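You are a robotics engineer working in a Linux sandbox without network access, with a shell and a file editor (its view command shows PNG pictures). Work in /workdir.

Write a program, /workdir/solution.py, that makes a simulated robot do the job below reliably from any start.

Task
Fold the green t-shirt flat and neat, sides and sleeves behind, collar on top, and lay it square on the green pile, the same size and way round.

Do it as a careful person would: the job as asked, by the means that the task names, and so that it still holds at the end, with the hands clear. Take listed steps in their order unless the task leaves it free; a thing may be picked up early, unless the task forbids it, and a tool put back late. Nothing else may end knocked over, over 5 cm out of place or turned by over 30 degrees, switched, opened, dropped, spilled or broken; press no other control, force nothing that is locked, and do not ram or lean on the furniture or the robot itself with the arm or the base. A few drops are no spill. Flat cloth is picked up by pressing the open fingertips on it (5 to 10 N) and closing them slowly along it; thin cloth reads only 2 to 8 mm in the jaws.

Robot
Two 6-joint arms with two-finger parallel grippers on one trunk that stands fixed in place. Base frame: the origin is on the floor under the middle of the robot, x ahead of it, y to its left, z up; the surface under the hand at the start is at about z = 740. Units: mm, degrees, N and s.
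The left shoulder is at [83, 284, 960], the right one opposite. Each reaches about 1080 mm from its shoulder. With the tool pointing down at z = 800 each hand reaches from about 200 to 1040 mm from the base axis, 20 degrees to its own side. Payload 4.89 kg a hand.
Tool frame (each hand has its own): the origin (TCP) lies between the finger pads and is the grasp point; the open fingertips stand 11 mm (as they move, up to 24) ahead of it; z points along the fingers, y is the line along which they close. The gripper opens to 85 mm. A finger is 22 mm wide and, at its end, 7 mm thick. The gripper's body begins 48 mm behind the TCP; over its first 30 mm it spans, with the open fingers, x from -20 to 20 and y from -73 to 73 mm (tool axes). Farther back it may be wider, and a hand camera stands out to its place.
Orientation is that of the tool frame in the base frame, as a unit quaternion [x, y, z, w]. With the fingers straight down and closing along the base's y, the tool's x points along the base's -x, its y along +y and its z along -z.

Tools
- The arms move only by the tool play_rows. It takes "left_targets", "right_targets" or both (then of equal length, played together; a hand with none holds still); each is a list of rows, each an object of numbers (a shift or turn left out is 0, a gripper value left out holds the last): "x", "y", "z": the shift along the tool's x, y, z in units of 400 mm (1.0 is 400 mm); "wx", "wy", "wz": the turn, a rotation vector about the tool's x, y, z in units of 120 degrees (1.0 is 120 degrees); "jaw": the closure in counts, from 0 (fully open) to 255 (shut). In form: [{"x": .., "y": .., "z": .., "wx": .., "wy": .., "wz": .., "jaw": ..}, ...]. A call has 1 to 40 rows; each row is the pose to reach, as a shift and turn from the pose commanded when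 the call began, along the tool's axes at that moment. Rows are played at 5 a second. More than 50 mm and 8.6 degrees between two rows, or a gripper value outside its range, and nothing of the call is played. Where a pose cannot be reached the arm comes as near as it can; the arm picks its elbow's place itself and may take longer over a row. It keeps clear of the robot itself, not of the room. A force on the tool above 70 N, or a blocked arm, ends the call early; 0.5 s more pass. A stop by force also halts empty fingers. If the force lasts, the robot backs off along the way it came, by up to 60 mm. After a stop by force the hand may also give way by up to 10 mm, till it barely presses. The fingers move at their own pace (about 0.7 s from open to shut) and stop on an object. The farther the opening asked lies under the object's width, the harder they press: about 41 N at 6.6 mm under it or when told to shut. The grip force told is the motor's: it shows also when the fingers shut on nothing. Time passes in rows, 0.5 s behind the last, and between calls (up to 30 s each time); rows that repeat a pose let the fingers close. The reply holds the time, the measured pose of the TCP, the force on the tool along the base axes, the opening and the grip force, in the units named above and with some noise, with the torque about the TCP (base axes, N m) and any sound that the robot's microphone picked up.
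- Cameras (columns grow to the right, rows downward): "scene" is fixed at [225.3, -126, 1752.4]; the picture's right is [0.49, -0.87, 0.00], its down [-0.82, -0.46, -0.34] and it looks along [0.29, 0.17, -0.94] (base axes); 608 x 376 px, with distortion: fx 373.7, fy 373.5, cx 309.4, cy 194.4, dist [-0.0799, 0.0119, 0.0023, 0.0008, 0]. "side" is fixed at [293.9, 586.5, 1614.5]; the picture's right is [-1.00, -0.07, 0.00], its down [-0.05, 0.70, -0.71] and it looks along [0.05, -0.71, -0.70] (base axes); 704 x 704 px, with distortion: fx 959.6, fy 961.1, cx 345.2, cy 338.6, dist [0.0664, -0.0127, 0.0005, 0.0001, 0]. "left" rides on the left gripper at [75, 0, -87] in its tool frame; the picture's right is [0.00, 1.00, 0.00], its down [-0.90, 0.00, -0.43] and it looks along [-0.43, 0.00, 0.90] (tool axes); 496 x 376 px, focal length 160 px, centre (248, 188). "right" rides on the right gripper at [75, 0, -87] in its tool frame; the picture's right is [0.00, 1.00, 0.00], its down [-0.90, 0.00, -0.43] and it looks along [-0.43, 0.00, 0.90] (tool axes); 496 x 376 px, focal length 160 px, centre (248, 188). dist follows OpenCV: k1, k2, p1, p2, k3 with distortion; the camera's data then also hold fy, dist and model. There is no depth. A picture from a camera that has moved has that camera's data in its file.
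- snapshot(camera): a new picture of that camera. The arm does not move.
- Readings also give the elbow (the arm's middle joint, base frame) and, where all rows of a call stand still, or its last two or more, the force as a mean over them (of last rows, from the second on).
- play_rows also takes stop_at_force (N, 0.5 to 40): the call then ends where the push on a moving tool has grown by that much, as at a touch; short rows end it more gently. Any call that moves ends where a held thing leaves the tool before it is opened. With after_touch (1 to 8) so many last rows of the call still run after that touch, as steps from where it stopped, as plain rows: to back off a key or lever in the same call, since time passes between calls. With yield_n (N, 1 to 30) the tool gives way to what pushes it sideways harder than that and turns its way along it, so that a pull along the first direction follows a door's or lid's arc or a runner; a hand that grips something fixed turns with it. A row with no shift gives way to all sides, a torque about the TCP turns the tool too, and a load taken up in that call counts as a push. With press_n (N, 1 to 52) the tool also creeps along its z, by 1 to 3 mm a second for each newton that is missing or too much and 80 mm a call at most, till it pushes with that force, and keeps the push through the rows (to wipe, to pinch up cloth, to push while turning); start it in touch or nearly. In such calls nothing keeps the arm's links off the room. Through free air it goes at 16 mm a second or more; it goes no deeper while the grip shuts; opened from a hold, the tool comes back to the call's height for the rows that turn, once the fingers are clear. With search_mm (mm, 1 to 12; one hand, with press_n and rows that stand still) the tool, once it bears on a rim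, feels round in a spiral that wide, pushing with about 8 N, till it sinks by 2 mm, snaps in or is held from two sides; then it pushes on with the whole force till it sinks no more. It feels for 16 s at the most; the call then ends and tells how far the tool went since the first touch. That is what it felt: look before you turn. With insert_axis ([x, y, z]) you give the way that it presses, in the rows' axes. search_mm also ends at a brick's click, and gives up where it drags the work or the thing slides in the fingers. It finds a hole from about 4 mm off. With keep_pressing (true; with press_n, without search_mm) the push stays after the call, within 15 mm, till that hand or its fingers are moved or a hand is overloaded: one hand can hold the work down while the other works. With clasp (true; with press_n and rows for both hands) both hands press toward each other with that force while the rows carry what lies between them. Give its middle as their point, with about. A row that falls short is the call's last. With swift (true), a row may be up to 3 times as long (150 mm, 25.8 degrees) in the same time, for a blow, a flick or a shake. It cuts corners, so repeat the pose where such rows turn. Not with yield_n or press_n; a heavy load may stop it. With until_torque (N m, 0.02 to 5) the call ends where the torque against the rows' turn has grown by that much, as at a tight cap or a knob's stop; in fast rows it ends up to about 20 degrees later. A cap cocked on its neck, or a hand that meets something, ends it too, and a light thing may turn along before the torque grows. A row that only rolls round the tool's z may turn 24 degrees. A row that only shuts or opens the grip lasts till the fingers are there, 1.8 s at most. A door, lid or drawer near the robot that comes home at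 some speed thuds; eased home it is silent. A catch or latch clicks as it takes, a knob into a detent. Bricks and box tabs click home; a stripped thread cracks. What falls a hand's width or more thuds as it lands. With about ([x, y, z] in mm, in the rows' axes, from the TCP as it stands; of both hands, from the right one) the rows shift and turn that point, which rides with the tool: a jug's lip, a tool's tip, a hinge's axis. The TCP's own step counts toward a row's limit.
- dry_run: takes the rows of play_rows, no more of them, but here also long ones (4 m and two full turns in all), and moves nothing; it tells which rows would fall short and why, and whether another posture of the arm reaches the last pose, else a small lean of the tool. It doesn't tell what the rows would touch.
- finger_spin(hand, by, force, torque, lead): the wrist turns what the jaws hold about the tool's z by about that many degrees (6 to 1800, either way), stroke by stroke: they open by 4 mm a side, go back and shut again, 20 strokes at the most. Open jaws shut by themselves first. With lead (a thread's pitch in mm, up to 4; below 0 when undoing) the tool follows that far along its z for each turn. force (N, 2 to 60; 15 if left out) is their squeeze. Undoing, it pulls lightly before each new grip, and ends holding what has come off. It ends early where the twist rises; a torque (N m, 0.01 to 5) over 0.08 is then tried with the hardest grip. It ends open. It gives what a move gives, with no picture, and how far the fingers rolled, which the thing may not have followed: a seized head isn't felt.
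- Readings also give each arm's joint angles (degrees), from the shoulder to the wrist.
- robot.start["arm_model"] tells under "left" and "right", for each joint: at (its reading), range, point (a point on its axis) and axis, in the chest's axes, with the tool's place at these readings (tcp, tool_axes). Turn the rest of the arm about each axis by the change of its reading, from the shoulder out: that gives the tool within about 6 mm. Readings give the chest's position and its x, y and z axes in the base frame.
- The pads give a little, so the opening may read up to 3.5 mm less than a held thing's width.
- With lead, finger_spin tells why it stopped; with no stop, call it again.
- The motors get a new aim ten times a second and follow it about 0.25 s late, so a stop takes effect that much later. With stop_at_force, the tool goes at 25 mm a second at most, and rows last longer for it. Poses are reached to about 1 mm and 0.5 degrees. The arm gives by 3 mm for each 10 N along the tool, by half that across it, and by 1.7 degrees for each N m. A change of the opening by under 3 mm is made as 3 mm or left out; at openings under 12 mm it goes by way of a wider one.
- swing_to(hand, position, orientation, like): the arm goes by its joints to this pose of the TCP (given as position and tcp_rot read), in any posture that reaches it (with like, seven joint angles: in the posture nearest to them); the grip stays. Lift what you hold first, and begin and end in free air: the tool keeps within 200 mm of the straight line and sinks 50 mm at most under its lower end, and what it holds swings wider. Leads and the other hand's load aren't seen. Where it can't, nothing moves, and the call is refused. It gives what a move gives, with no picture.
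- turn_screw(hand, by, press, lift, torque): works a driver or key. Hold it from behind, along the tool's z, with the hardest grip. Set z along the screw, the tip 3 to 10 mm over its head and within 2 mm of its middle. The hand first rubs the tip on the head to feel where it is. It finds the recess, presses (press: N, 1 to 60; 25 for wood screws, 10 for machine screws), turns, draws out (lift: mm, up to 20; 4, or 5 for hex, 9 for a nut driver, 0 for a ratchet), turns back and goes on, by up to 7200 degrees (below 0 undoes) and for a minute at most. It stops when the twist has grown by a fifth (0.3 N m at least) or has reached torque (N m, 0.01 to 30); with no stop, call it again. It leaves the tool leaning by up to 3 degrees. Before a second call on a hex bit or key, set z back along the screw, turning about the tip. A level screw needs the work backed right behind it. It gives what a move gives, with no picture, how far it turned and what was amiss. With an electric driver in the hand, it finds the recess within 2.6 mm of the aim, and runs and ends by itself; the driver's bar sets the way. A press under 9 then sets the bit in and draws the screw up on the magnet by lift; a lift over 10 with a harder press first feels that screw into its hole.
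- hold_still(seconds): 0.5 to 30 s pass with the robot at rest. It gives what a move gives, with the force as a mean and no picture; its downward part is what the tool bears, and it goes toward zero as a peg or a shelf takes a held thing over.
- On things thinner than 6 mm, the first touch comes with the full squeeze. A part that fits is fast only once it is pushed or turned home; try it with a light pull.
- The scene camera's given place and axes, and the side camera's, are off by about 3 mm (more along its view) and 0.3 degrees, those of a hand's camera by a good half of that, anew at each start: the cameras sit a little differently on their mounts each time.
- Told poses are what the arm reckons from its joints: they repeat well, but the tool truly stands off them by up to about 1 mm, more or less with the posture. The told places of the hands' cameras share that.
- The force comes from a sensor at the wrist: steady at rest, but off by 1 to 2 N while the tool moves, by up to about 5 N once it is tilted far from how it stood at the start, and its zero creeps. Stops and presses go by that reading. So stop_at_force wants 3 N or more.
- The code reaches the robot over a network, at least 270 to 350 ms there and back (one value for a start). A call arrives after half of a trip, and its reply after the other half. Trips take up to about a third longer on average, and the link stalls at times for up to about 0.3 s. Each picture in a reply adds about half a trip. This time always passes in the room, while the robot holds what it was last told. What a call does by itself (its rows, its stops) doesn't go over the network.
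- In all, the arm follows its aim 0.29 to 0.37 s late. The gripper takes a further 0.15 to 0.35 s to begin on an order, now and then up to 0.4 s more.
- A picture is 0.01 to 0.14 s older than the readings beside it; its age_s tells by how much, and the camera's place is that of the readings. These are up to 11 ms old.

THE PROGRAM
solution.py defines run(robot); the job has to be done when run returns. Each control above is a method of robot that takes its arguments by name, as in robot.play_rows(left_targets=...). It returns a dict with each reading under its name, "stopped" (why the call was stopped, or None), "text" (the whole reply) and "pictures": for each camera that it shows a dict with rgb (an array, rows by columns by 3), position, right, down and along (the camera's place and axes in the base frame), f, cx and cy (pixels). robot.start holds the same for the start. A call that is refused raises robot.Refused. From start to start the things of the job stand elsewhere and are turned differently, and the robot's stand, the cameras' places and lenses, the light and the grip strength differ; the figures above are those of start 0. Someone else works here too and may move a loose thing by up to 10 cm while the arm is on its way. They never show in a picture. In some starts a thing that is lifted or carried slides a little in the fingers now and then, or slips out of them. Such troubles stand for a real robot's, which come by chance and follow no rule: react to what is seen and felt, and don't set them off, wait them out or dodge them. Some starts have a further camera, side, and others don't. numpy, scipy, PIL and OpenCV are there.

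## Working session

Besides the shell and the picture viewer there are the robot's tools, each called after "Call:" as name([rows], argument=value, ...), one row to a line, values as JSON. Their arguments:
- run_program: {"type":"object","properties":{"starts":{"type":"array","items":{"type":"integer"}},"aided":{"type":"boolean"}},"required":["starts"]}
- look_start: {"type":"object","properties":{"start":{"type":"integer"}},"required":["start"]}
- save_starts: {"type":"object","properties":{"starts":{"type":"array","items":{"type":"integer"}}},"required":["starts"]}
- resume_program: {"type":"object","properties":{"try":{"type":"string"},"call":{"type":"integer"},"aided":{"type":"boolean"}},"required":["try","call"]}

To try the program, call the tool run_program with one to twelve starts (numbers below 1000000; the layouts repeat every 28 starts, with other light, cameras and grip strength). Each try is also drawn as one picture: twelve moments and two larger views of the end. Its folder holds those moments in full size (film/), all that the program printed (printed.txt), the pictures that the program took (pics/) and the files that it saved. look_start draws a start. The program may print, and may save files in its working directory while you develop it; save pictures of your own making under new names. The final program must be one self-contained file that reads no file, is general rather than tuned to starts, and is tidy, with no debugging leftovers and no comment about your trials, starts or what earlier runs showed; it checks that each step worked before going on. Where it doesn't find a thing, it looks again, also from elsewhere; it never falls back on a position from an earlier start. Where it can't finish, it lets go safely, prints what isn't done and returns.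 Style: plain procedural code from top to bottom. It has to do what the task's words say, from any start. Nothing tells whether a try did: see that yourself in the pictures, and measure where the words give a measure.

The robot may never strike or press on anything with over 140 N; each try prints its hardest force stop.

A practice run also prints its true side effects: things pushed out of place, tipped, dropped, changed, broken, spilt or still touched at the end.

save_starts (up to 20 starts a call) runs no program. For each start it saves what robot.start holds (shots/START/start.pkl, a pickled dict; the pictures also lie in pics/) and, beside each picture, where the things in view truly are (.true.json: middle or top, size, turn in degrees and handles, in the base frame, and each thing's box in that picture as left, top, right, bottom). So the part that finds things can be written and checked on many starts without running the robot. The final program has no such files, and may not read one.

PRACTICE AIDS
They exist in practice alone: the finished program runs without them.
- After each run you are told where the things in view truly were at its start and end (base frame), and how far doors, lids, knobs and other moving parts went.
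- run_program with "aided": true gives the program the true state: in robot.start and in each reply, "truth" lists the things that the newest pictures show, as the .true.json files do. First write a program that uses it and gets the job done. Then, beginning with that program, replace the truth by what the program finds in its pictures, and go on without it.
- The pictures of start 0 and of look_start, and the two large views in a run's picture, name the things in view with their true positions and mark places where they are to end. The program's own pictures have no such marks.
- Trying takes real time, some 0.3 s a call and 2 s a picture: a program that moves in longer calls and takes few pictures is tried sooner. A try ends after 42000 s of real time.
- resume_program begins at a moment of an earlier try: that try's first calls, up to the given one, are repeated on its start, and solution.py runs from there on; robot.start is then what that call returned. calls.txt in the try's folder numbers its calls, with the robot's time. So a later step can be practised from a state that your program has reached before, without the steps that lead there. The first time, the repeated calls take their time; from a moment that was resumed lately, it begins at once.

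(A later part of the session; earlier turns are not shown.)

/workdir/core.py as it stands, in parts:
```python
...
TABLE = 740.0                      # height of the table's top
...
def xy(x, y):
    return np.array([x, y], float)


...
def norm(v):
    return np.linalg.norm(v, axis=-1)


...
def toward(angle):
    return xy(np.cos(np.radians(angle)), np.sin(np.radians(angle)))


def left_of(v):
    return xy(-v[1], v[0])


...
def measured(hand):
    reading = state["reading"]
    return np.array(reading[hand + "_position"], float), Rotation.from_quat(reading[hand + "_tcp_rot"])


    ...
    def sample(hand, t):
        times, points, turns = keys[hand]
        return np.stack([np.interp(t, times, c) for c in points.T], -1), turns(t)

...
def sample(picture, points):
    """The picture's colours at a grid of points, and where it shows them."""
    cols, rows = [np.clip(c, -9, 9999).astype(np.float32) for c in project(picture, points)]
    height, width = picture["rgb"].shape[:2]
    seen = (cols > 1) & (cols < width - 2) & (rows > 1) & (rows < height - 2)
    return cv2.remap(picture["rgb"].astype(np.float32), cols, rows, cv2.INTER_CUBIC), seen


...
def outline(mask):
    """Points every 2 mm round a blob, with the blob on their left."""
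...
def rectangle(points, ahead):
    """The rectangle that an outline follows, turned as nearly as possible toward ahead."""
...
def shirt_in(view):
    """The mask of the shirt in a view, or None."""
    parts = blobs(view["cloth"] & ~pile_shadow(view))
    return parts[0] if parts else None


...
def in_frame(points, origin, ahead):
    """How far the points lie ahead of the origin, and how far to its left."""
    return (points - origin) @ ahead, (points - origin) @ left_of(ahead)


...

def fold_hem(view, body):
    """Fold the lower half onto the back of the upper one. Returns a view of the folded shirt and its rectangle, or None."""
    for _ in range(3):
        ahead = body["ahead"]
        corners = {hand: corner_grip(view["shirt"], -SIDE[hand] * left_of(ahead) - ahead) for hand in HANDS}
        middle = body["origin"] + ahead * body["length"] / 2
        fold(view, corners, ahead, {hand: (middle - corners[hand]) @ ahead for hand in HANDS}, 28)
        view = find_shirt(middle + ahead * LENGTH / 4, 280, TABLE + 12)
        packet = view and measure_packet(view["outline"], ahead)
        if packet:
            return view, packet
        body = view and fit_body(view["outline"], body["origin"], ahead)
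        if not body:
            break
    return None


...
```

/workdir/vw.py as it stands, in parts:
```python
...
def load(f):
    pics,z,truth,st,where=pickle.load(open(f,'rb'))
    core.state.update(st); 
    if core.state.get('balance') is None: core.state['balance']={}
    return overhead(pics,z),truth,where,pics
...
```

```bash
cd /workdir; for k in 36 39 41 42 43 44 45 47 48 51 59 62; do echo "== $k"; grep -E "^VAR|steps|beyond|inspect |hang |Not done|lies folded|Traceback" runs/012_start$k/log.txt | cut -c1-260; done; cat fin.py; cat e2.py
```

```text
== 36
VAR {'steps': 5, 'once': True, 'waist': 24, 'shoulder': 9, 'grip': 100, 'taut': 0, 'trail': 0}
    steps [] None
    steps ['tip'] None
    steps ['tip', 'hem'] {'origin': array([531.46, -63.01]), 'ahead': array([0.07, 1.  ]), 'length': 486.12552865478295, 'width': 329.59183521303595}
    beyond [92.42 79.53 79.5  77.64 74.34 79.38 85.01 84.19] [ 79.81  81.52  79.36  77.07 104.04 124.41 144.06 131.43]
    beyond [-2.28  0.96  2.63  5.11  5.7   4.91 13.97 22.67] [ 79.18  81.19  79.3   76.88  73.25 122.79 144.76 137.  ]
    beyond [-3.17  1.01  3.65  5.81  6.39  1.46  4.42  3.09] [ 79.84  81.75  79.42  76.4   72.49 119.53 142.47 135.77]
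    beyond [ 2.83  6.45  8.77  9.93 11.18  6.23 15.09 16.45] [ 3.17  6.97  8.16  8.74  7.4   8.32 10.13  9.75]
    hang ([[595.0, -271.0, 831.0], [539.0, -400.0, 807.0], [584.0, -317.0, 887.0], [600.0, -281.0, 896.0]], [[645.0, -221.0, 902.0], [588.0, -201.0, 837.0], [528.0, -405.0, 861.0], [553.0, -435.0, 853.0]], [606.0, -339.0, 803.0])
    inspect [-124.51 -133.08] [125.23 120.4 ] [233.56 210.23] True (array([ -2.4 , -20.91], dtype=float32), 0.9968327265648)
Not done: the shirt is on the pile, but not neat and square.
== 39
VAR {'steps': 5, 'once': True, 'waist': 18, 'shoulder': 11, 'grip': 68, 'taut': 0, 'trail': 0}
    steps [] None
    steps ['tip'] None
    steps ['tip', 'hem'] {'origin': array([683.18, -47.05]), 'ahead': array([0.06, 1.  ]), 'length': 476.5349477716522, 'width': 346.4726042448914}
    beyond [ 96.78  91.15  85.23  81.21  77.07  84.78 103.23 112.56] [ 83.37  85.78  85.56  83.84 105.69 106.93  93.77  74.95]
    beyond [-6.74 -5.81 -6.19 -5.59 -2.17 -2.33 -1.13  0.61] [ 82.31  84.55  85.31  84.38 110.04 111.99  98.98  78.12]
    beyond [12.73 11.49 10.13  7.46  8.65  7.41  5.07  4.49] [ 0.78  7.21 11.93 12.63 12.26  3.89  0.06 -1.5 ]
    hang ([[762.0, -228.0, 831.0], [722.0, -343.0, 844.0], [744.0, -327.0, 978.0], [772.0, -262.0, 870.0]], [[807.0, -189.0, 980.0], [752.0, -176.0, 837.0], [677.0, -344.0, 859.0], [746.0, -377.0, 871.0]], [772.0, -306.0, 827.0])
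    inspect [-148.64 -116.33] [123.81 107.7 ] [231.28 208.87] True (array([ -8.9 , -16.38], dtype=float32), 0.9833263306089358)
Not done: the shirt is on the pile, but not neat and square.
== 41
VAR {'steps': 5, 'once': True, 'waist': 14, 'shoulder': 12, 'grip': 100, 'taut': 0, 'trail': 100}
    steps [] None
    steps ['tip'] None
    steps ['tip', 'apex'] None
    steps ['tip', 'apex', 'hem'] {'origin': array([ 797.91, -119.04]), 'ahead': array([0.07, 1.  ]), 'length': 478.58175853607463, 'width': 334.7105437908515}
    beyond [ 72.42  76.88  78.97  77.93  77.83  90.27 105.78 112.08] [ 72.02  75.46  77.49  80.34 123.35 133.59 127.45 118.96]
    beyond [-1.97 -1.25 -1.97 -4.35 -2.76 -3.95 -6.77 -7.7 ] [ 73.89  76.26  77.43  78.84 121.35 132.87 128.95 120.2 ]
    beyond [ 2.58  3.62  3.72  1.18  0.46 -1.23 -2.67 -6.09] [ 3.34  3.65  3.9   1.72  0.27 -2.51 -1.53 -1.03]
    hang ([[905.0, -289.0, 824.0], [829.0, -449.0, 811.0], [867.0, -423.0, 893.0], [891.0, -348.0, 869.0]], [[981.0, -298.0, 845.0], [916.0, -242.0, 827.0], [808.0, -420.0, 830.0], [886.0, -450.0, 868.0]], [906.0, -335.0, 822.0])
    inspect [-119.61 -128.82] [120.02 108.21] [231.3 208.9] True (array([ 9.15, -8.31], dtype=float32), 0.9821951691780346)
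Not done: the shirt is on the pile, but not neat and square.
== 42
VAR {'steps': 5, 'once': True, 'waist': 24, 'shoulder': 9, 'grip': 68, 'taut': 0, 'trail': 100}
    steps [] None
    steps ['tip'] None
    steps ['tip', 'hem'] None
    steps ['tip', 'hem', 'hem'] {'origin': array([631.09, -39.  ]), 'ahead': array([0.03, 1.  ]), 'length': 476.63022828551794, 'width': 352.1415112628351}
    beyond [100.62  95.73  91.64  87.5   87.21 120.85 140.99 140.83] [ 89.54  90.03  92.25  92.58 111.98 126.78 135.79  84.37]
    beyond [-17.94 -17.75 -16.59 -17.06 -11.84 -12.42  -9.15  -9.54] [ 90.2   91.41  92.62  93.82 116.4  130.66 140.27  91.29]
    beyond [ 4.03  2.48 -0.03 -2.01 -0.77 -1.76 -3.55 -4.53] [-6.32 -1.27  3.54  7.31  7.09  8.88 10.67 12.57]
    hang ([[737.0, -199.0, 823.0], [763.0, -242.0, 807.0], [745.0, -172.0, 931.0], [749.0, -200.0, 884.0]], [[790.0, -299.0, 894.0], [750.0, -107.0, 1002.0], [692.0, -131.0, 823.0], [773.0, -309.0, 881.0]], [793.0, -205.0, 834.0])
    inspect [-134.38 -111.11] [117.64 104.78] [232.25 210.11] True (array([-12.43,  -8.34], dtype=float32), 0.7342386789694935)
Not done: the shirt is on the pile, but not neat and square.
== 43
VAR {'steps': 5, 'once': True, 'waist': 18, 'shoulder': 11, 'grip': 100, 'taut': 0, 'trail': 0}
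    steps [] None
    steps ['tip'] None
    steps ['tip', 'hem'] None
    steps ['tip', 'hem', 'hem'] {'origin': array([555.51,  73.38]), 'ahead': array([-0.03,  1.  ]), 'length': 481.48222412034795, 'width': 339.14553600600203}
    beyond [ 83.59  82.57  80.68  79.63  77.03  86.87 103.76 114.73] [ 87.77  86.38  84.2   72.14 102.52 101.9   96.18  79.55]
    beyond [-1.84 -3.49 -3.45 -4.29 -5.79 -7.29 -7.24 -7.19] [ 82.77  82.92  81.99  76.42 106.25 106.78 101.35  82.82]
    beyond [ 3.16  3.77  2.93  1.81  0.43 -2.43 -3.99 -4.7 ] [ 4.04  5.53  4.77  0.34 -2.19 -3.4  -1.11  1.97]
    hang ([[581.0, -56.0, 814.0], [609.0, -149.0, 817.0], [621.0, -141.0, 984.0], [620.0, -94.0, 857.0]], [[653.0, -174.0, 843.0], [607.0, -7.0, 897.0], [544.0, -19.0, 834.0], [574.0, -176.0, 839.0]], [634.0, -96.0, 812.0])
    inspect [-126.33 -103.93] [114.45 111.57] [231.92 210.02] True (array([ 5.7 , -1.19], dtype=float32), 0.9995938632951796)
The shirt lies folded on the pile.
== 44
VAR {'steps': 5, 'once': True, 'waist': 14, 'shoulder': 12, 'grip': 68, 'taut': 0, 'trail': 0}
    steps [] None
    steps ['tip'] None
    steps ['tip', 'hem'] {'origin': array([555.16, -81.01]), 'ahead': array([0.08, 1.  ]), 'length': 479.05683888922135, 'width': 350.4605790203002}
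    beyond [ 87.65  86.25  85.24  81.04  76.84 101.28 122.67 120.7 ] [ 77.07  82.95  84.68  84.82 121.66 143.19 165.38 150.54]
    beyond [-14.45  -9.96  -8.9   -3.95   3.34   5.3    7.19  12.34] [ 77.03  82.86  85.05  84.67  84.39 142.28 165.57 156.45]
    beyond [-0.54  2.4   2.76  5.53 11.58 11.83 12.19 14.55] [-3.42  0.69  3.43  4.27  3.79  1.76  3.19  3.56]
    hang ([[614.0, -148.0, 826.0], [698.0, -272.0, 809.0], [639.0, -215.0, 900.0], [669.0, -205.0, 883.0]], [[729.0, -299.0, 948.0], [658.0, -121.0, 860.0], [578.0, -140.0, 847.0], [672.0, -318.0, 817.0]], [694.0, -226.0, 810.0])
    inspect [-122.51 -119.88] [125.05 121.15] [232.03 210.22] True (array([ 17.09, -19.4 ], dtype=float32), 0.9982227319657083)
Not done: the shirt is on the pile, but not neat and square.
== 45
VAR {'steps': 5, 'once': True, 'waist': 24, 'shoulder': 9, 'grip': 100, 'taut': 3, 'trail': 100}
    steps [] None
    steps ['tip'] None
    steps ['tip', 'apex'] None
    steps ['tip', 'apex', 'tip'] None
    steps ['tip', 'apex', 'tip', 'apex'] None
    steps ['tip', 'apex', 'tip', 'apex', 'hem'] None
Not done: the shirt could not be spread and folded, so it isn't on the pile.
== 47
VAR {'steps': 5, 'once': True, 'waist': 18, 'shoulder': 11, 'grip': 68, 'taut': 3, 'trail': 100}
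    steps [] None
    steps ['tip'] None
    steps ['tip', 'hem'] {'origin': array([ 543.95, -192.99]), 'ahead': array([0.04, 1.  ]), 'length': 482.0283899537111, 'width': 344.247016066193}
    beyond [ 90.15  88.34  85.72  81.13  78.53 125.24 167.41 167.92] [ 81.53  83.13  84.25  87.13  86.67 143.21 162.74 156.92]
    beyond [-6.53 -4.72 -4.65 -5.43 -6.28 -7.05 -6.97 -6.28] [ 80.36  83.15  86.04  88.88  88.36 146.33 165.52 160.43]
    beyond [ 3.02  4.52  4.07  2.66  0.71 -1.27 -1.8  -2.26] [-0.1   2.28  4.66  5.32  4.81  4.2   6.14  6.46]
    hang ([[519.0, -272.0, 810.0], [558.0, -418.0, 818.0], [531.0, -348.0, 881.0], [564.0, -360.0, 868.0]], [[612.0, -453.0, 854.0], [536.0, -245.0, 928.0], [466.0, -260.0, 833.0], [541.0, -446.0, 844.0]], [571.0, -345.0, 812.0])
    inspect [-123.79 -136.03] [124.15 113.67] [230.45 208.92] True (array([  8.63, -10.83], dtype=float32), 0.9985638321494908)
Not done: the shirt is on the pile, but not neat and square.
== 48
VAR {'steps': 5, 'once': True, 'waist': 14, 'shoulder': 12, 'grip': 100, 'taut': 3, 'trail': 0}
    steps [] None
    steps ['tip'] None
    steps ['tip', 'hem'] {'origin': array([ 693.1 , -193.02]), 'ahead': array([0.08, 1.  ]), 'length': 481.6324659750227, 'width': 350.913943958524}
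    beyond [ 86.64  85.04  84.97  83.08  80.95 128.25 166.35 168.18] [ 78.6   82.22  85.02  86.49  85.95 141.59 165.   161.53]
    beyond [-10.63  -9.55  -8.73  -9.32  -7.97  -7.21  -3.98  -2.13] [ 78.62  82.61  85.32  87.47  86.06 141.56 166.96 165.4 ]
    beyond [-1.27 -0.34  0.   -0.03  0.9   0.15  0.88  1.05] [-2.53 -1.27  0.09  0.01 -1.35 -2.15 -1.56 -0.72]
    hang ([[719.0, -395.0, 833.0], [767.0, -507.0, 809.0], [747.0, -423.0, 879.0], [798.0, -459.0, 905.0]], [[828.0, -484.0, 848.0], [717.0, -333.0, 839.0], [664.0, -357.0, 844.0], [749.0, -523.0, 828.0]], [779.0, -398.0, 827.0])
    inspect [-135.12 -113.4 ] [114.26 113.38] [231.89 210.16] True (array([-0.53, -7.34], dtype=float32), 0.8395531066394336)
Not done: the shirt is on the pile, but not neat and square.
== 51
VAR {'steps': 5, 'once': True, 'waist': 24, 'shoulder': 9, 'grip': 68, 'taut': 3, 'trail': 0}
    steps [] None
    steps ['tip'] None
    steps ['tip', 'hem'] {'origin': array([ 638.55, -191.24]), 'ahead': array([-0.01,  1.  ]), 'length': 478.2322676600874, 'width': 335.5504761560364}
    beyond [ 98.49  87.27  82.15  81.21  82.19 139.31 170.08 164.67] [ 80.54  82.4   82.43  82.11  85.88 145.47 156.27 129.14]
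    beyond [-3.86 -0.78  2.53  1.29  0.63  0.43  2.22  0.82] [ 82.17  83.18  82.74  82.29  83.77 138.48 154.54 130.69]
    beyond [3.96 6.33 8.34 6.7  5.25 3.7  4.15 2.49] [ 4.03  6.18  8.25  7.17 10.47  9.27  8.86  7.01]
    hang ([[661.0, -506.0, 821.0], [713.0, -661.0, 825.0], [695.0, -589.0, 895.0], [708.0, -580.0, 878.0]], [[771.0, -665.0, 854.0], [709.0, -470.0, 873.0], [613.0, -499.0, 839.0], [695.0, -675.0, 912.0]], [715.0, -567.0, 817.0])
    inspect [-123.36 -136.36] [121.24 116.08] [231.11 208.91] True (array([ 6.56, -4.96], dtype=float32), 0.9769854239008018)
Not done: the shirt is on the pile, but not neat and square.
== 59
VAR {'steps': 5, 'once': True, 'waist': 18, 'shoulder': 11, 'grip': 100, 'taut': 3, 'trail': 100}
    steps [] None
    steps ['tip'] None
    steps ['tip', 'hem'] {'origin': array([ 636.32, -192.97]), 'ahead': array([0.04, 1.  ]), 'length': 481.9787976095062, 'width': 344.4008348783402}
    beyond [ 92.77  85.55  83.36  82.09  81.66 132.93 166.62 161.81] [ 80.37  81.5   84.12  83.74 127.48 150.86 171.36 152.58]
    beyond [-1.1   0.91  1.    2.88  4.81  1.81  1.48 -0.32] [ 81.68  82.14  84.38  83.06  86.74 148.6  171.   158.26]
    beyond [1.93 3.94 4.39 5.89 8.34 5.36 5.7  2.5 ] [2.68 3.51 4.34 5.18 6.01 5.3  5.66 4.9 ]
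    hang ([[738.0, -462.0, 814.0], [738.0, -640.0, 791.0], [721.0, -515.0, 909.0], [739.0, -555.0, 900.0]], [[784.0, -616.0, 861.0], [769.0, -414.0, 860.0], [685.0, -437.0, 825.0], [715.0, -632.0, 819.0]], [738.0, -501.0, 828.0])
    inspect [-122.04 -136.36] [123.97 116.79] [232.28 209.94] True (array([ -0.33, -11.31], dtype=float32), 0.9375217372671858)
Not done: the shirt is on the pile, but not neat and square.
== 62
VAR {'steps': 5, 'once': True, 'waist': 14, 'shoulder': 12, 'grip': 68, 'taut': 3, 'trail': 100}
    steps [] None
    steps ['tip'] None
    steps ['tip', 'hem'] None
    steps ['tip', 'hem', 'tip'] None
    steps ['tip', 'hem', 'tip', 'hem'] {'origin': array([790.89, -85.02]), 'ahead': array([0.05, 1.  ]), 'length': 486.2108013946751, 'width': 332.47688859883976}
    beyond [ 82.87  75.11  76.19  75.84  72.74  91.89 116.35 127.15] [ 83.59  72.73  78.77  79.57  80.03 132.64 129.8   98.93]
    beyond [-10.91  -8.09  -4.75  -3.24   0.3    0.47   3.36   4.28] [ 84.97  73.4   77.62  79.56  81.44 130.1  128.38 100.53]
    beyond [6.18 6.87 7.81 8.24 9.65 9.47 8.04 7.94] [-2.05  4.07  8.66 10.31 12.64 12.81 14.88 16.9 ]
Not done: once.
import sys,glob,pickle,numpy as np
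from core import *
for d in sys.argv[1:]:
    f=sorted(glob.glob(f'runs/{d}/v*.pkl'))[-1]; t=pickle.load(open(f,'rb'))[2]
    s=[x for x in t if x['name']=='green t-shirt']; p=[x for x in t if x['name'].startswith('folded')]
    if not s or not p: print(d,'-'); continue
    s=s[0]; p=max(p,key=lambda x:x['centre'][2]); a=toward(p['yaw']+90); M=np.array([a,left_of(a)]); c=np.array(p['centre'][:2])
    L=lambda q:tuple(int(round(v)) for v in M@(np.array(q[:2])-c))
    print(d,'mid',L(s['centre']),'corners',sorted(L(q) for q in s['corners']),'hem',[L(q) for q in s['own_corners'][:2]],'neck',L(s['neck']),int(s['neck'][2]-781),'top',int(s['top_z']-781),'open',s['lies_open'])
import glob,pickle,numpy as np
from vw import *
R=[];ims=[]
for f in sorted(glob.glob('runs/0[01][178]_start*/v05.pkl')):
    view,truth,where,pics=load(f)
    if where!='measure_pile': continue
    p=max([x for x in truth if x['name'].startswith('folded')],key=lambda x:x['centre'][2]); c=np.array(p['centre'][:2]); a=toward(p['yaw']+90)
    lo=min([x for x in truth if x['name'].startswith('folded')],key=lambda x:x['centre'][2])
    part=min(blobs(view['cloth'],20,25000),key=lambda q:norm(GRID[q].mean(0)-c)); pts=outline(part); mk=logo(view,part)
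    r=rectangle(pts,mk[1]); M=np.array([a,left_of(a)])
    sl=[]
    for d in (left_of(a),-a,-left_of(a)):
        out,al=(pts-c)@d,(pts-c)@left_of(d); s=(out>0)&(abs(al)<.65*abs(al).max()); sl.append(-np.degrees(np.polyfit(al[s],out[s],1)[0]))
    q=(pts-c)@M.T
    (cx,cy),sz,ang=cv2.minAreaRect(pts.astype(np.float32))
    R.append([view['z'],wrap(bearing(r['ahead'])-bearing(a)),*sl,wrap(bearing(mk[1])-bearing(a)),(ang-bearing(a)+45)%90-45,lo['yaw']-p['yaw'],*(M@(r['centre']-c)),r['length'],r['width'],*q.min(0),*q.max(0),*(M@(mk[0]-c))])
    if len(ims)<6:
        g=np.stack(np.meshgrid(np.arange(150,-150,-1.),np.arange(150,-150,-1.),indexing='ij'),-1)@M+c
        im=sample(pics[0],np.dstack([g,np.full(g.shape[:2],view['z'])]))[0]; im=np.clip(im*1.3,0,255).astype(np.uint8)[...,::-1].copy(); cv2.rectangle(im,(150-107,150-122),(150+107,150+122),(0,255,255)); ims.append(im)
R=np.array(R); np.set_printoptions(precision=1,suppress=True,linewidth=200)
print('z rect sl sb sr logo minrect loweryaw | du dv L W umin vmin umax vmax flame'); print(R.mean(0)); print(R.std(0))
fin=[]
for d in (24,27,28,30,31):
    f=sorted(glob.glob(f'runs/011_start{d}/v*.pkl'))[-1]; view,truth,where,pics=load(f)
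    p=max([x for x in truth if x['name'].startswith('folded')],key=lambda x:x['centre'][2]); c=np.array(p['centre'][:2]); a=toward(p['yaw']+90); M=np.array([a,left_of(a)])
    g=np.stack(np.meshgrid(np.arange(150,-150,-1.),np.arange(150,-150,-1.),indexing='ij'),-1)@M+c
    im=sample(pics[1],np.dstack([g,np.full(g.shape[:2],795)]))[0]; im=np.clip(im*1.3,0,255).astype(np.uint8)[...,::-1].copy(); cv2.rectangle(im,(150-107,150-122),(150+107,150+122),(0,255,255)); fin.append(im)
    v=overhead(pics[1:],795); part=min(blobs(v['cloth'],20,25000),key=lambda q:norm(GRID[q].mean(0)-c)); q=(outline(part)-c)@M.T; mk=logo(v,part)
    print(d,q.min(0),q.max(0),M@(mk[0]-c),wrap(bearing(mk[1])-bearing(a)),top_height(pics,mk[0]))
cv2.imwrite('pics/a.png',np.vstack([np.hstack(ims),np.hstack(fin+[fin[0]*0])]))
```

```bash
cd /workdir; cat vw.py; cat > e4.py <<'P'
# pre-transfer packet and final pile pictures of a batch, in their own frames
import glob,pickle,sys,re,numpy as np
from vw import *
run=sys.argv[1]; ks=sys.argv[2:]
tiles=[]
S=1.25
def grid(c,a,half=160):
    M=np.array([a,left_of(a)]); r=np.arange(half,-half,-1/S)
    return np.stack(np.meshgrid(r,r,indexing='ij'),-1)@M+c
def tile(pics,c,a,z,txt,box=None):
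    g=grid(c,a); pts=np.dstack([g,np.full(g.shape[:2],z)]).astype(np.float32)
    p=min(pics,key=lambda p:norm(np.array(p['position'][:2])-c))
    im=sample(p,pts)[0]; im=np.clip(im*(150/np.percentile(im[...,1],60))*.8,0,255).astype(np.uint8)[...,::-1].copy()
    h=im.shape[0]//2
    if box: cv2.rectangle(im,(int(h-box[1]/2*S),int(h-box[0]/2*S)),(int(h+box[1]/2*S),int(h+box[0]/2*S)),(0,255,255))
    cv2.putText(im,txt,(4,14),0,.45,(255,255,255),1); return im
for k in ks:
    fs=sorted(glob.glob(f'runs/{run}_start{k}/v*.pkl')); W=[(f,pickle.load(open(f,'rb'))[4]) for f in fs]
    var=re.search(r'VAR (.*)',open(f'runs/{run}_start{k}/log.txt').read()).group(1); var=eval(var)
    txt=' '.join(str(v) for kk,v in var.items() if kk not in('steps','once'))
    pk=[f for f,w in W if w.startswith('fold_hem')]; ins=[f for f,w in W if w.startswith('inspect')]
    row=[]
    if pk:
        view,truth,where,pics=load(pk[-1]); pts=outline(shirt_in(view)); r=rectangle(pts,xy(0,1))
        u,v=in_frame(pts,r['centre'],r['ahead'])
        print(k,'packet L %.0f W %.0f'%(r['length'],r['width']),'ptp %.0f %.0f'%(np.ptp(u),np.ptp(v)),end=' | ')
        row.append(tile(pics,r['centre'],r['ahead'],TABLE+14,f'{k} {txt}',(244,215)))
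    else: row.append(np.zeros((400,400,3),np.uint8))
    if ins:
        view,truth,where,pics=load(ins[-1])
        start=eval(re.search(r"^(\[\{'name': 'folded.*)$",open(f'runs/{run}_start{k}/log.txt').read(),re.M).group(1))[0]
        c=np.array(start['centre'][:2]); a=toward(start['yaw']+90); M=np.array([a,left_of(a)])
        s=[x for x in truth if x['name']=='green t-shirt'][0]
        L=lambda q:tuple(int(round(v)) for v in M@(np.array(q[:2])-c))
        im=tile(pics[-1:],c,a,795,f'top {s["top_z"]-781:.0f}',(244,215))
        for q,col in [(x,(0,0,255)) for x in s['corners']]+[(x,(255,0,0)) for x in s['own_corners'][:2]]+[(s['neck'],(255,0,255))]:
            u,v=L(q); cv2.circle(im,(int(200-v*S),int(200-u*S)),3,col,-1)
        print('mid',L(s['centre']),'corners',sorted(L(q) for q in s['corners']),'hem',[L(q) for q in s['own_corners'][:2]],'neck',L(s['neck']),int(s['neck'][2]-781),'top',int(s['top_z']-781),{kk:s[kk] for kk in s if kk in('size','yaw')},end='')
        row.append(im)
    else: row.append(np.zeros((400,400,3),np.uint8))
    print(); tiles.append(np.hstack(row))
while len(tiles)%2: tiles.append(tiles[0]*0)
rows=[np.hstack(tiles[i:i+2]) for i in range(0,len(tiles),2)]
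for n in range(0,len(rows),3): cv2.imwrite(f'pics/e4_{n//3}.png',np.vstack(rows[n:n+3]))
P
python3 e4.py 012 36 39 41 42 43 44 47 48 51 59 62
```

```text
import sys, pickle, glob, re, cv2, numpy as np, core
from core import *
def load(f):
    pics,z,truth,st,where=pickle.load(open(f,'rb'))
    core.state.update(st); 
    if core.state.get('balance') is None: core.state['balance']={}
    return overhead(pics,z),truth,where,pics
def tile(f,half=330,size=330,centre=None):
    view,truth,where,pics=load(f)
    t=[x for x in truth or [] if x['name']=='green t-shirt']
    im=np.clip(view['image']*1.3,0,255).astype(np.uint8)[...,::-1].copy()
    c=centre
    if c is None:
        m=shirt_in(view) if state.get('pile') else None
        if where=='' or 'check' in where or m is None: c=state['pile']['centre'] if state.get('pile') else xy(700,0)
        else: c=(GRID[m].min(0)+GRID[m].max(0))/2
    k=size/(2*half/PIXEL)
    px=to_pixels(np.array(c,float))
    M=np.array([[k,0,size/2-k*px[0]],[0,k,size/2-k*px[1]]],np.float32)
    out=cv2.warpAffine(im,M,(size,size),flags=cv2.INTER_CUBIC)
    def P(p): q=to_pixels(np.array(p[:2],float)); return tuple(int(v) for v in (M[:,:2]@q+M[:,2]))
    if t:
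        for i,p in enumerate(t[0]['own_corners']): cv2.circle(out,P(p),3,(0,0,255) if i<2 else (255,0,255),-1); cv2.putText(out,str(i),P(p),0,.4,(255,255,255),1)
        cv2.circle(out,P(t[0]['neck']),3,(255,255,0),-1)
    if state.get('pile'): cv2.polylines(out,[np.array([P(p) for p in pile_corners()])],True,(0,255,255),1)
    cv2.putText(out,re.sub(r'runs/|start|.pkl','',f)+' '+where[-22:],(3,12),0,.38,(0,255,255),1)
    return out
if __name__=='__main__':
    out,cols,half,size=sys.argv[1],*map(int,sys.argv[2:5])
    fs=[]
    for a in sys.argv[5:]:
        if ':' in a:
            d,i,j=a.split(':'); L=sorted(glob.glob(f'runs/{d}/v*.pkl'))[int(i) if i else None:int(j) if j else None]; fs+=L+[None]*((-len(L))%cols if len(L)>1 else 0)
        else: fs+=sorted(glob.glob(a))
    ims=[tile(f,half,size) if f else np.zeros((size,size,3),np.uint8) for f in fs]
    ims+=[np.zeros((size,size,3),np.uint8)]*((-len(ims))%cols)
    cv2.imwrite(f'pics/{out}.png',np.vstack([np.hstack(ims[i:i+cols]) for i in range(0,len(ims),cols)]))
36 packet L 234 W 212 ptp 246 222 | mid (-14, -9) corners [(-112, -105), (-112, 94), (80, -138), (90, 82)] hem [(79, 40), (88, -105)] neck (119, -27) 2 top 46 {}
39 packet L 230 W 197 ptp 251 215 | mid (-33, -9) corners [(-137, -87), (-111, 99), (87, -104), (114, 49)] hem [(80, 38), (47, -80)] neck (94, -45) 2 top 51 {}
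41 packet L 230 W 192 ptp 240 197 | mid (-6, -10) corners [(-113, -95), (-113, 89), (89, -116), (105, 90)] hem [(92, 54), (78, -114)] neck (110, -14) 2 top 38 {}
42 packet L 241 W 194 ptp 253 209 | mid (-23, 0) corners [(-127, -76), (-118, 92), (42, -116), (102, 67)] hem [(88, 7), (93, -54)] neck (93, -21) 8 top 39 {}
43 packet L 238 W 183 ptp 246 189 | mid (-13, -3) corners [(-114, -90), (-110, 84), (90, 106), (95, -87)] hem [(79, 51), (91, -58)] neck (103, -6) 2 top 43 {}
44 packet L 225 W 200 ptp 239 208 | mid (-11, -1) corners [(-114, 96), (-113, -99), (81, 118), (109, -87)] hem [(81, 83), (87, -71)] neck (111, -31) 2 top 42 {}
47 packet L 232 W 200 ptp 247 205 | mid (-13, -10) corners [(-118, 84), (-114, -98), (76, -132), (104, 94)] hem [(84, 75), (76, -107)] neck (110, -13) 2 top 40 {}
48 packet L 234 W 194 ptp 246 204 | mid (-19, -5) corners [(-122, -82), (-121, 90), (85, -106), (95, 100)] hem [(86, 43), (85, -106)] neck (98, -4) 2 top 43 {}
51 packet L 226 W 204 ptp 236 211 | mid (-12, -12) corners [(-115, -101), (-110, 92), (78, -139), (99, 97)] hem [(95, 70), (72, -116)] neck (115, -10) 2 top 37 {}
59 packet L 236 W 198 ptp 252 207 | mid (-8, -8) corners [(-114, 85), (-105, -102), (90, 108), (97, -118)] hem [(114, 69), (91, -113)] neck (108, -1) 9 top 43 {}
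62 packet L 236 W 213 ptp 252 226 | 
```

View /workdir/pics/e4_0.png

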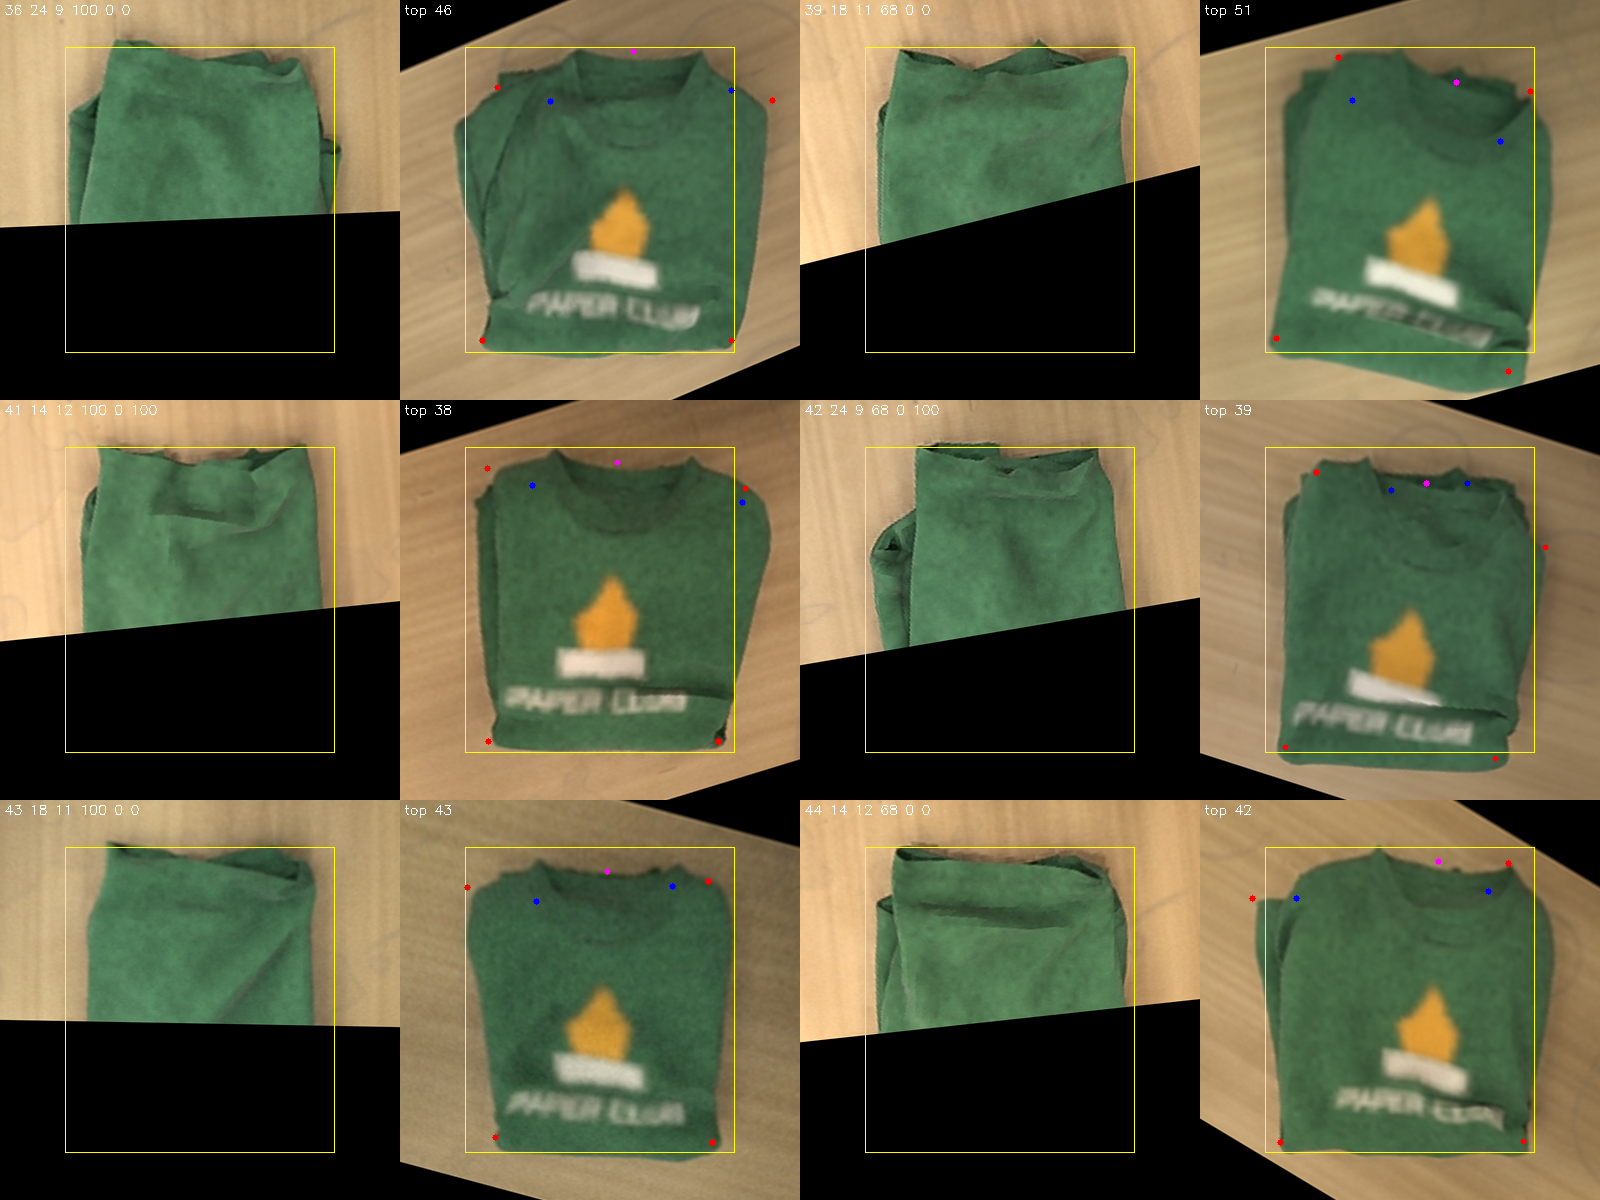

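View /workdir/pics/e4_1.png

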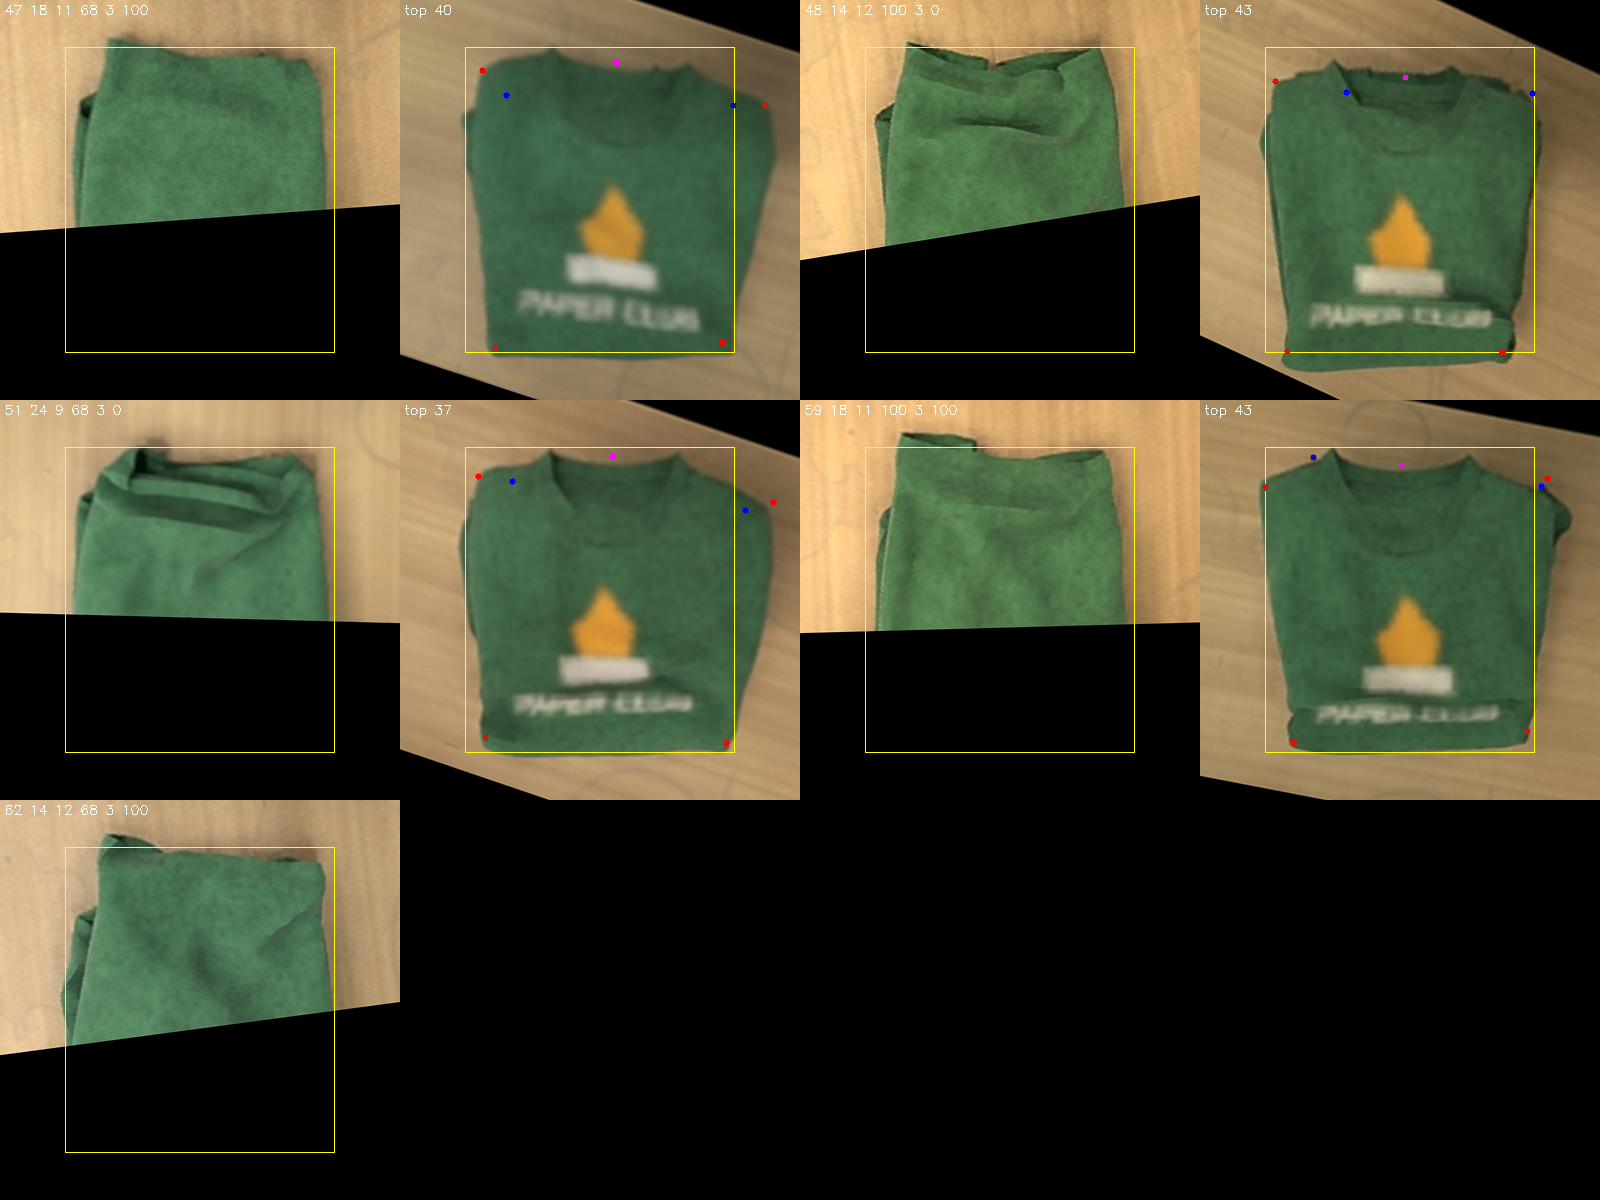

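```bash
cd /workdir; for f in core_010.py core_011.py; do echo "=== $f"; sed -n '/^# -* stacking/,/^# -* the job/p' $f | head -90; done; grep -h "^VAR" runs/010_start*/log.txt runs/011_start*/log.txt; ls runs; ls pics | tail -50
```

```text
=== core_010.py
=== core_011.py
VAR {'rounds': 4, 'skews': (0, 12, 24, 36), 'end': -1, 'waist': 80, 'short': 2, 'shoulder': 0, 'bite': 8}
VAR {'rounds': 4, 'skews': (0, 12, 24, 36), 'end': -1, 'waist': 68, 'short': 2, 'shoulder': 0, 'bite': 8}
VAR {'rounds': 4, 'skews': (0, 12, 24, 36), 'end': 1, 'waist': 90, 'short': 5, 'shoulder': 0, 'bite': 8}
VAR {'rounds': 4, 'skews': (12, 24, 36), 'end': -1, 'waist': 80, 'short': 2, 'shoulder': 0, 'bite': 8}
VAR {'rounds': 4, 'skews': (12, 24, 36), 'end': -1, 'waist': 68, 'short': 2, 'shoulder': 0, 'bite': 8}
VAR {'rounds': 4, 'skews': (12, 24, 36), 'end': 1, 'waist': 90, 'short': 5, 'shoulder': 0, 'bite': 8}
VAR {'rounds': 4, 'skews': (0, 12, 24, 36), 'end': -1, 'waist': 80, 'short': 2, 'shoulder': 0, 'bite': 8}
VAR {'rounds': 4, 'skews': (0, 12, 24, 36), 'end': -1, 'waist': 68, 'short': 2, 'shoulder': 0, 'bite': 8}
VAR {'rounds': 4, 'skews': (0, 12, 24, 36), 'end': 1, 'waist': 90, 'short': 5, 'shoulder': 0, 'bite': 8}
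VAR {'rounds': 4, 'skews': (12, 24, 36), 'end': -1, 'waist': 80, 'short': 2, 'shoulder': 0, 'bite': 8}
VAR {'rounds': 4, 'skews': (12, 24, 36), 'end': -1, 'waist': 68, 'short': 2, 'shoulder': 0, 'bite': 8}
VAR {'rounds': 4, 'skews': (12, 24, 36), 'end': 1, 'waist': 90, 'short': 5, 'shoulder': 0, 'bite': 8}
VAR {'rounds': 4, 'skews': (0, 12, 24, 36), 'end': -1, 'waist': 80, 'short': 2, 'shoulder': 0, 'bite': 8}
VAR {'rounds': 4, 'skews': (0, 12, 24, 36), 'end': -1, 'waist': 68, 'short': 2, 'shoulder': 0, 'bite': 8}
VAR {'rounds': 4, 'skews': (0, 12, 24, 36), 'end': 1, 'waist': 90, 'short': 5, 'shoulder': 0, 'bite': 8}
VAR {'rounds': 4, 'skews': (12, 24, 36), 'end': -1, 'waist': 80, 'short': 2, 'shoulder': 0, 'bite': 8}
VAR {'rounds': 4, 'skews': (12, 24, 36), 'end': -1, 'waist': 68, 'short': 2, 'shoulder': 0, 'bite': 8}
VAR {'rounds': 4, 'skews': (12, 24, 36), 'end': 1, 'waist': 90, 'short': 5, 'shoulder': 0, 'bite': 8}
VAR {'rounds': 4, 'skews': (0, 12, 24, 36), 'end': -1, 'waist': 80, 'short': 2, 'shoulder': 0, 'bite': 8}
VAR {'rounds': 4, 'skews': (0, 12, 24, 36), 'end': -1, 'waist': 68, 'short': 2, 'shoulder': 0, 'bite': 8}
VAR {'rounds': 4, 'skews': (0, 12, 24, 36), 'end': 1, 'waist': 90, 'short': 5, 'shoulder': 0, 'bite': 8}
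VAR {'rounds': 4, 'skews': (12, 24, 36), 'end': -1, 'waist': 80, 'short': 2, 'shoulder': 0, 'bite': 8}
VAR {'rounds': 4, 'skews': (12, 24, 36), 'end': -1, 'waist': 68, 'short': 2, 'shoulder': 0, 'bite': 8}
VAR {'rounds': 4, 'skews': (12, 24, 36), 'end': 1, 'waist': 90, 'short': 5, 'shoulder': 0, 'bite': 8}
003_start4
004_start10
004_start11
004_start14
004_start4
004_start7
004_start9
005_start0
005_start1
005_start11
005_start15
005_start2
005_start23
005_start3
005_start4
005_start5
005_start6
005_start7
005_start8
006_start0
006_start1
006_start11
006_start15
006_start2
006_start23
006_start3
006_start4
006_start5
006_start7
006_start8
006_start9
007_start0
007_start1
007_start10
007_start11
007_start2
007_start3
007_start4
007_start5
007_start6
007_start7
007_start8
007_start9
008_start12
008_start13
008_start14
008_start15
008_start16
008_start17
008_start18
008_start19
008_start20
008_start21
008_start22
008_start23
009_start0
009_start1
009_start2
009_start3
010_start24
010_start25
010_start26
010_start27
010_start28
010_start29
010_start30
010_start31
010_start32
010_start33
010_start34
010_start35
011_start24
011_start25
011_start26
011_start27
011_start28
011_start29
011_start30
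011_start31
011_start32
011_start33
011_start34
011_start35
012_start36
012_start39
012_start41
012_start42
012_start43
012_start44
012_start45
012_start47
012_start48
012_start51
012_start59
012_start62
mock
a.png
b.png
c.png
e4_0.png
e4_1.png
h1.png
m.png
m0.png
m1.png
m2.png
m3.png
poster.png
t0.png
t1.png
```

```bash
cd /workdir; for f in core_007.py core_008.py core_011.py; do echo "=== $f"; grep -n "^def " $f | tail -16; done; sed -n '/^def carry_to_pile/,/^def [a-z_]*(/p;/^def stack/,/^def [a-z_]*(/p;/^def transfer/,/^def [a-z_]*(/p' core_011.py; for k in 24 25 26 27 28 29 30 31 32 33 34 35; do echo $k $(grep -h "^VAR" runs/011_start$k/log.txt); done; python3 fin.py 011_start{24,25,26,27,28,29,30,31,32,33,34,35}
```

```text
=== core_007.py
641:def find_hem(points):
660:def measure_body(points):
686:def corner_grip(mask, direction, inset=14):
694:def work_place():
701:def hang_and_lay(view, grips, closing, slant, lift, lay, spans, holding=()):
727:def lay_by_tips(view, grips, closing, holding=()):
744:def draw_out(view, points):
765:def lay_by_apex(view, points, ends):
774:def lay_by_hem(view, mask, hem, turn_over):
794:def spread(centre):
819:def pinch_style(grips, inward):
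830:def fold(view, grips, inward, origin, across, land):
845:def fold_side(view, body, way):
854:def fold_hem(view, body):
862:def put_on_pile(view, body):
896:def run(robot):
=== core_008.py
649:def tip_grip(points, i, inset=14):
657:def find_hem(points):
677:def measure_body(points):
698:def corner_grip(mask, direction, inset=14):
706:def work_place():
713:def hang_and_lay(view, grips, closing, lift, lay, spans, holding=(), inward=None):
744:def lay_by_tips(view, grips, closing, holding=()):
761:def draw_out(view, points):
782:def lay_by_apex(view, points, ends):
791:def lay_by_hem(view, mask, hem, turn_over):
811:def spread(centre):
836:def fold(view, corners, inward, reaches, land):
851:def fold_side(view, body, way):
860:def fold_hem(view, body):
868:def put_on_pile(view, body):
897:def run(robot):
=== core_011.py
682:def find_hem(points):
702:def fit_body(points, origin, ahead, open_side=0, width=HEM):
723:def measure_body(points):
729:def corner_grip(mask, direction, inset=14):
737:def work_place():
744:def hang_and_lay(view, grips, closing, lift, lays, spans, holding=(), inward=None):
781:def lay_by_tips(grips, closing, holding=()):
798:def draw_out(points):
819:def lay_by_apex(points, ends):
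828:def lay_by_hem(view, mask, hem, turn_over):
847:def spread(centre):
872:def fold(view, corners, inward, reaches, land):
887:def fold_side(view, body, way):
898:def fold_hem(view, body):
906:def put_on_pile(view, body):
938:def run(robot):
24 VAR {'rounds': 4, 'skews': (0, 12, 24, 36), 'end': -1, 'waist': 80, 'short': 2, 'shoulder': 0, 'bite': 8}
25 VAR {'rounds': 4, 'skews': (0, 12, 24, 36), 'end': -1, 'waist': 68, 'short': 2, 'shoulder': 0, 'bite': 8}
26 VAR {'rounds': 4, 'skews': (0, 12, 24, 36), 'end': 1, 'waist': 90, 'short': 5, 'shoulder': 0, 'bite': 8}
27 VAR {'rounds': 4, 'skews': (12, 24, 36), 'end': -1, 'waist': 80, 'short': 2, 'shoulder': 0, 'bite': 8}
28 VAR {'rounds': 4, 'skews': (12, 24, 36), 'end': -1, 'waist': 68, 'short': 2, 'shoulder': 0, 'bite': 8}
29 VAR {'rounds': 4, 'skews': (12, 24, 36), 'end': 1, 'waist': 90, 'short': 5, 'shoulder': 0, 'bite': 8}
30 VAR {'rounds': 4, 'skews': (0, 12, 24, 36), 'end': -1, 'waist': 80, 'short': 2, 'shoulder': 0, 'bite': 8}
31 VAR {'rounds': 4, 'skews': (0, 12, 24, 36), 'end': -1, 'waist': 68, 'short': 2, 'shoulder': 0, 'bite': 8}
32 VAR {'rounds': 4, 'skews': (0, 12, 24, 36), 'end': 1, 'waist': 90, 'short': 5, 'shoulder': 0, 'bite': 8}
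33 VAR {'rounds': 4, 'skews': (12, 24, 36), 'end': -1, 'waist': 80, 'short': 2, 'shoulder': 0, 'bite': 8}
34 VAR {'rounds': 4, 'skews': (12, 24, 36), 'end': -1, 'waist': 68, 'short': 2, 'shoulder': 0, 'bite': 8}
35 VAR {'rounds': 4, 'skews': (12, 24, 36), 'end': 1, 'waist': 90, 'short': 5, 'shoulder': 0, 'bite': 8}
011_start24 mid (-12, -2) corners [(-121, -92), (-114, 96), (97, -114), (97, 102)] hem [(86, 75), (89, -117)] neck (100, -21) 2 top 36 open 0.28
011_start25 mid (185, 389) corners [(-5, 521), (56, 235), (268, 230), (299, 633)] hem [(-5, 500), (54, 257)] neck (133, 432) -33 top -2 open 0.47
011_start26 mid (16, 6) corners [(-75, -99), (-71, 106), (100, -93), (113, 82)] hem [(86, 19), (50, -12)] neck (71, 2) 23 top 62 open 0.23
011_start27 mid (-15, 1) corners [(-124, -83), (-124, 94), (81, -118), (102, 102)] hem [(74, 25), (91, -65)] neck (106, -13) 2 top 37 open 0.27
011_start28 mid (-8, 1) corners [(-124, -78), (-109, 93), (80, -123), (97, 127)] hem [(80, 49), (80, -61)] neck (115, -20) 2 top 36 open 0.3
011_start29 mid (-18, 74) corners [(-136, 209), (-100, -4), (74, 191), (103, -95)] hem [(91, 9), (69, -89)] neck (-35, 222) -39 top 73 open 0.36
011_start30 mid (-20, -1) corners [(-129, -80), (-122, 98), (74, -103), (81, 113)] hem [(85, 30), (93, -56)] neck (101, -6) 8 top 38 open 0.27
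011_start31 mid (-23, -2) corners [(-135, 84), (-125, -77), (71, 121), (77, -118)] hem [(75, 15), (65, -98)] neck (89, 8) 4 top 39 open 0.26
011_start32 mid (227, 453) corners [(27, 262), (29, 629), (295, 172), (350, 661)] hem [(252, 184), (33, 262)] neck (315, 669) -39 top -13 open 0.72
011_start33 mid (173, 437) corners [(43, 315), (100, 631), (267, 691), (275, 171)] hem [(268, 173), (66, 383)] neck (69, 587) -39 top -2 open 0.52
011_start34 mid (82, 263) corners [(-15, 195), (46, 411), (113, 98), (164, 354)] hem [(68, 329), (63, 265)] neck (77, 327) -39 top 70 open 0.23
011_start35 mid (-12, -54) corners [(-113, 7), (-76, -154), (120, 90), (143, -42)] hem [(77, 17), (90, -6)] neck (30, -135) 12 top 61 open 0.3
```

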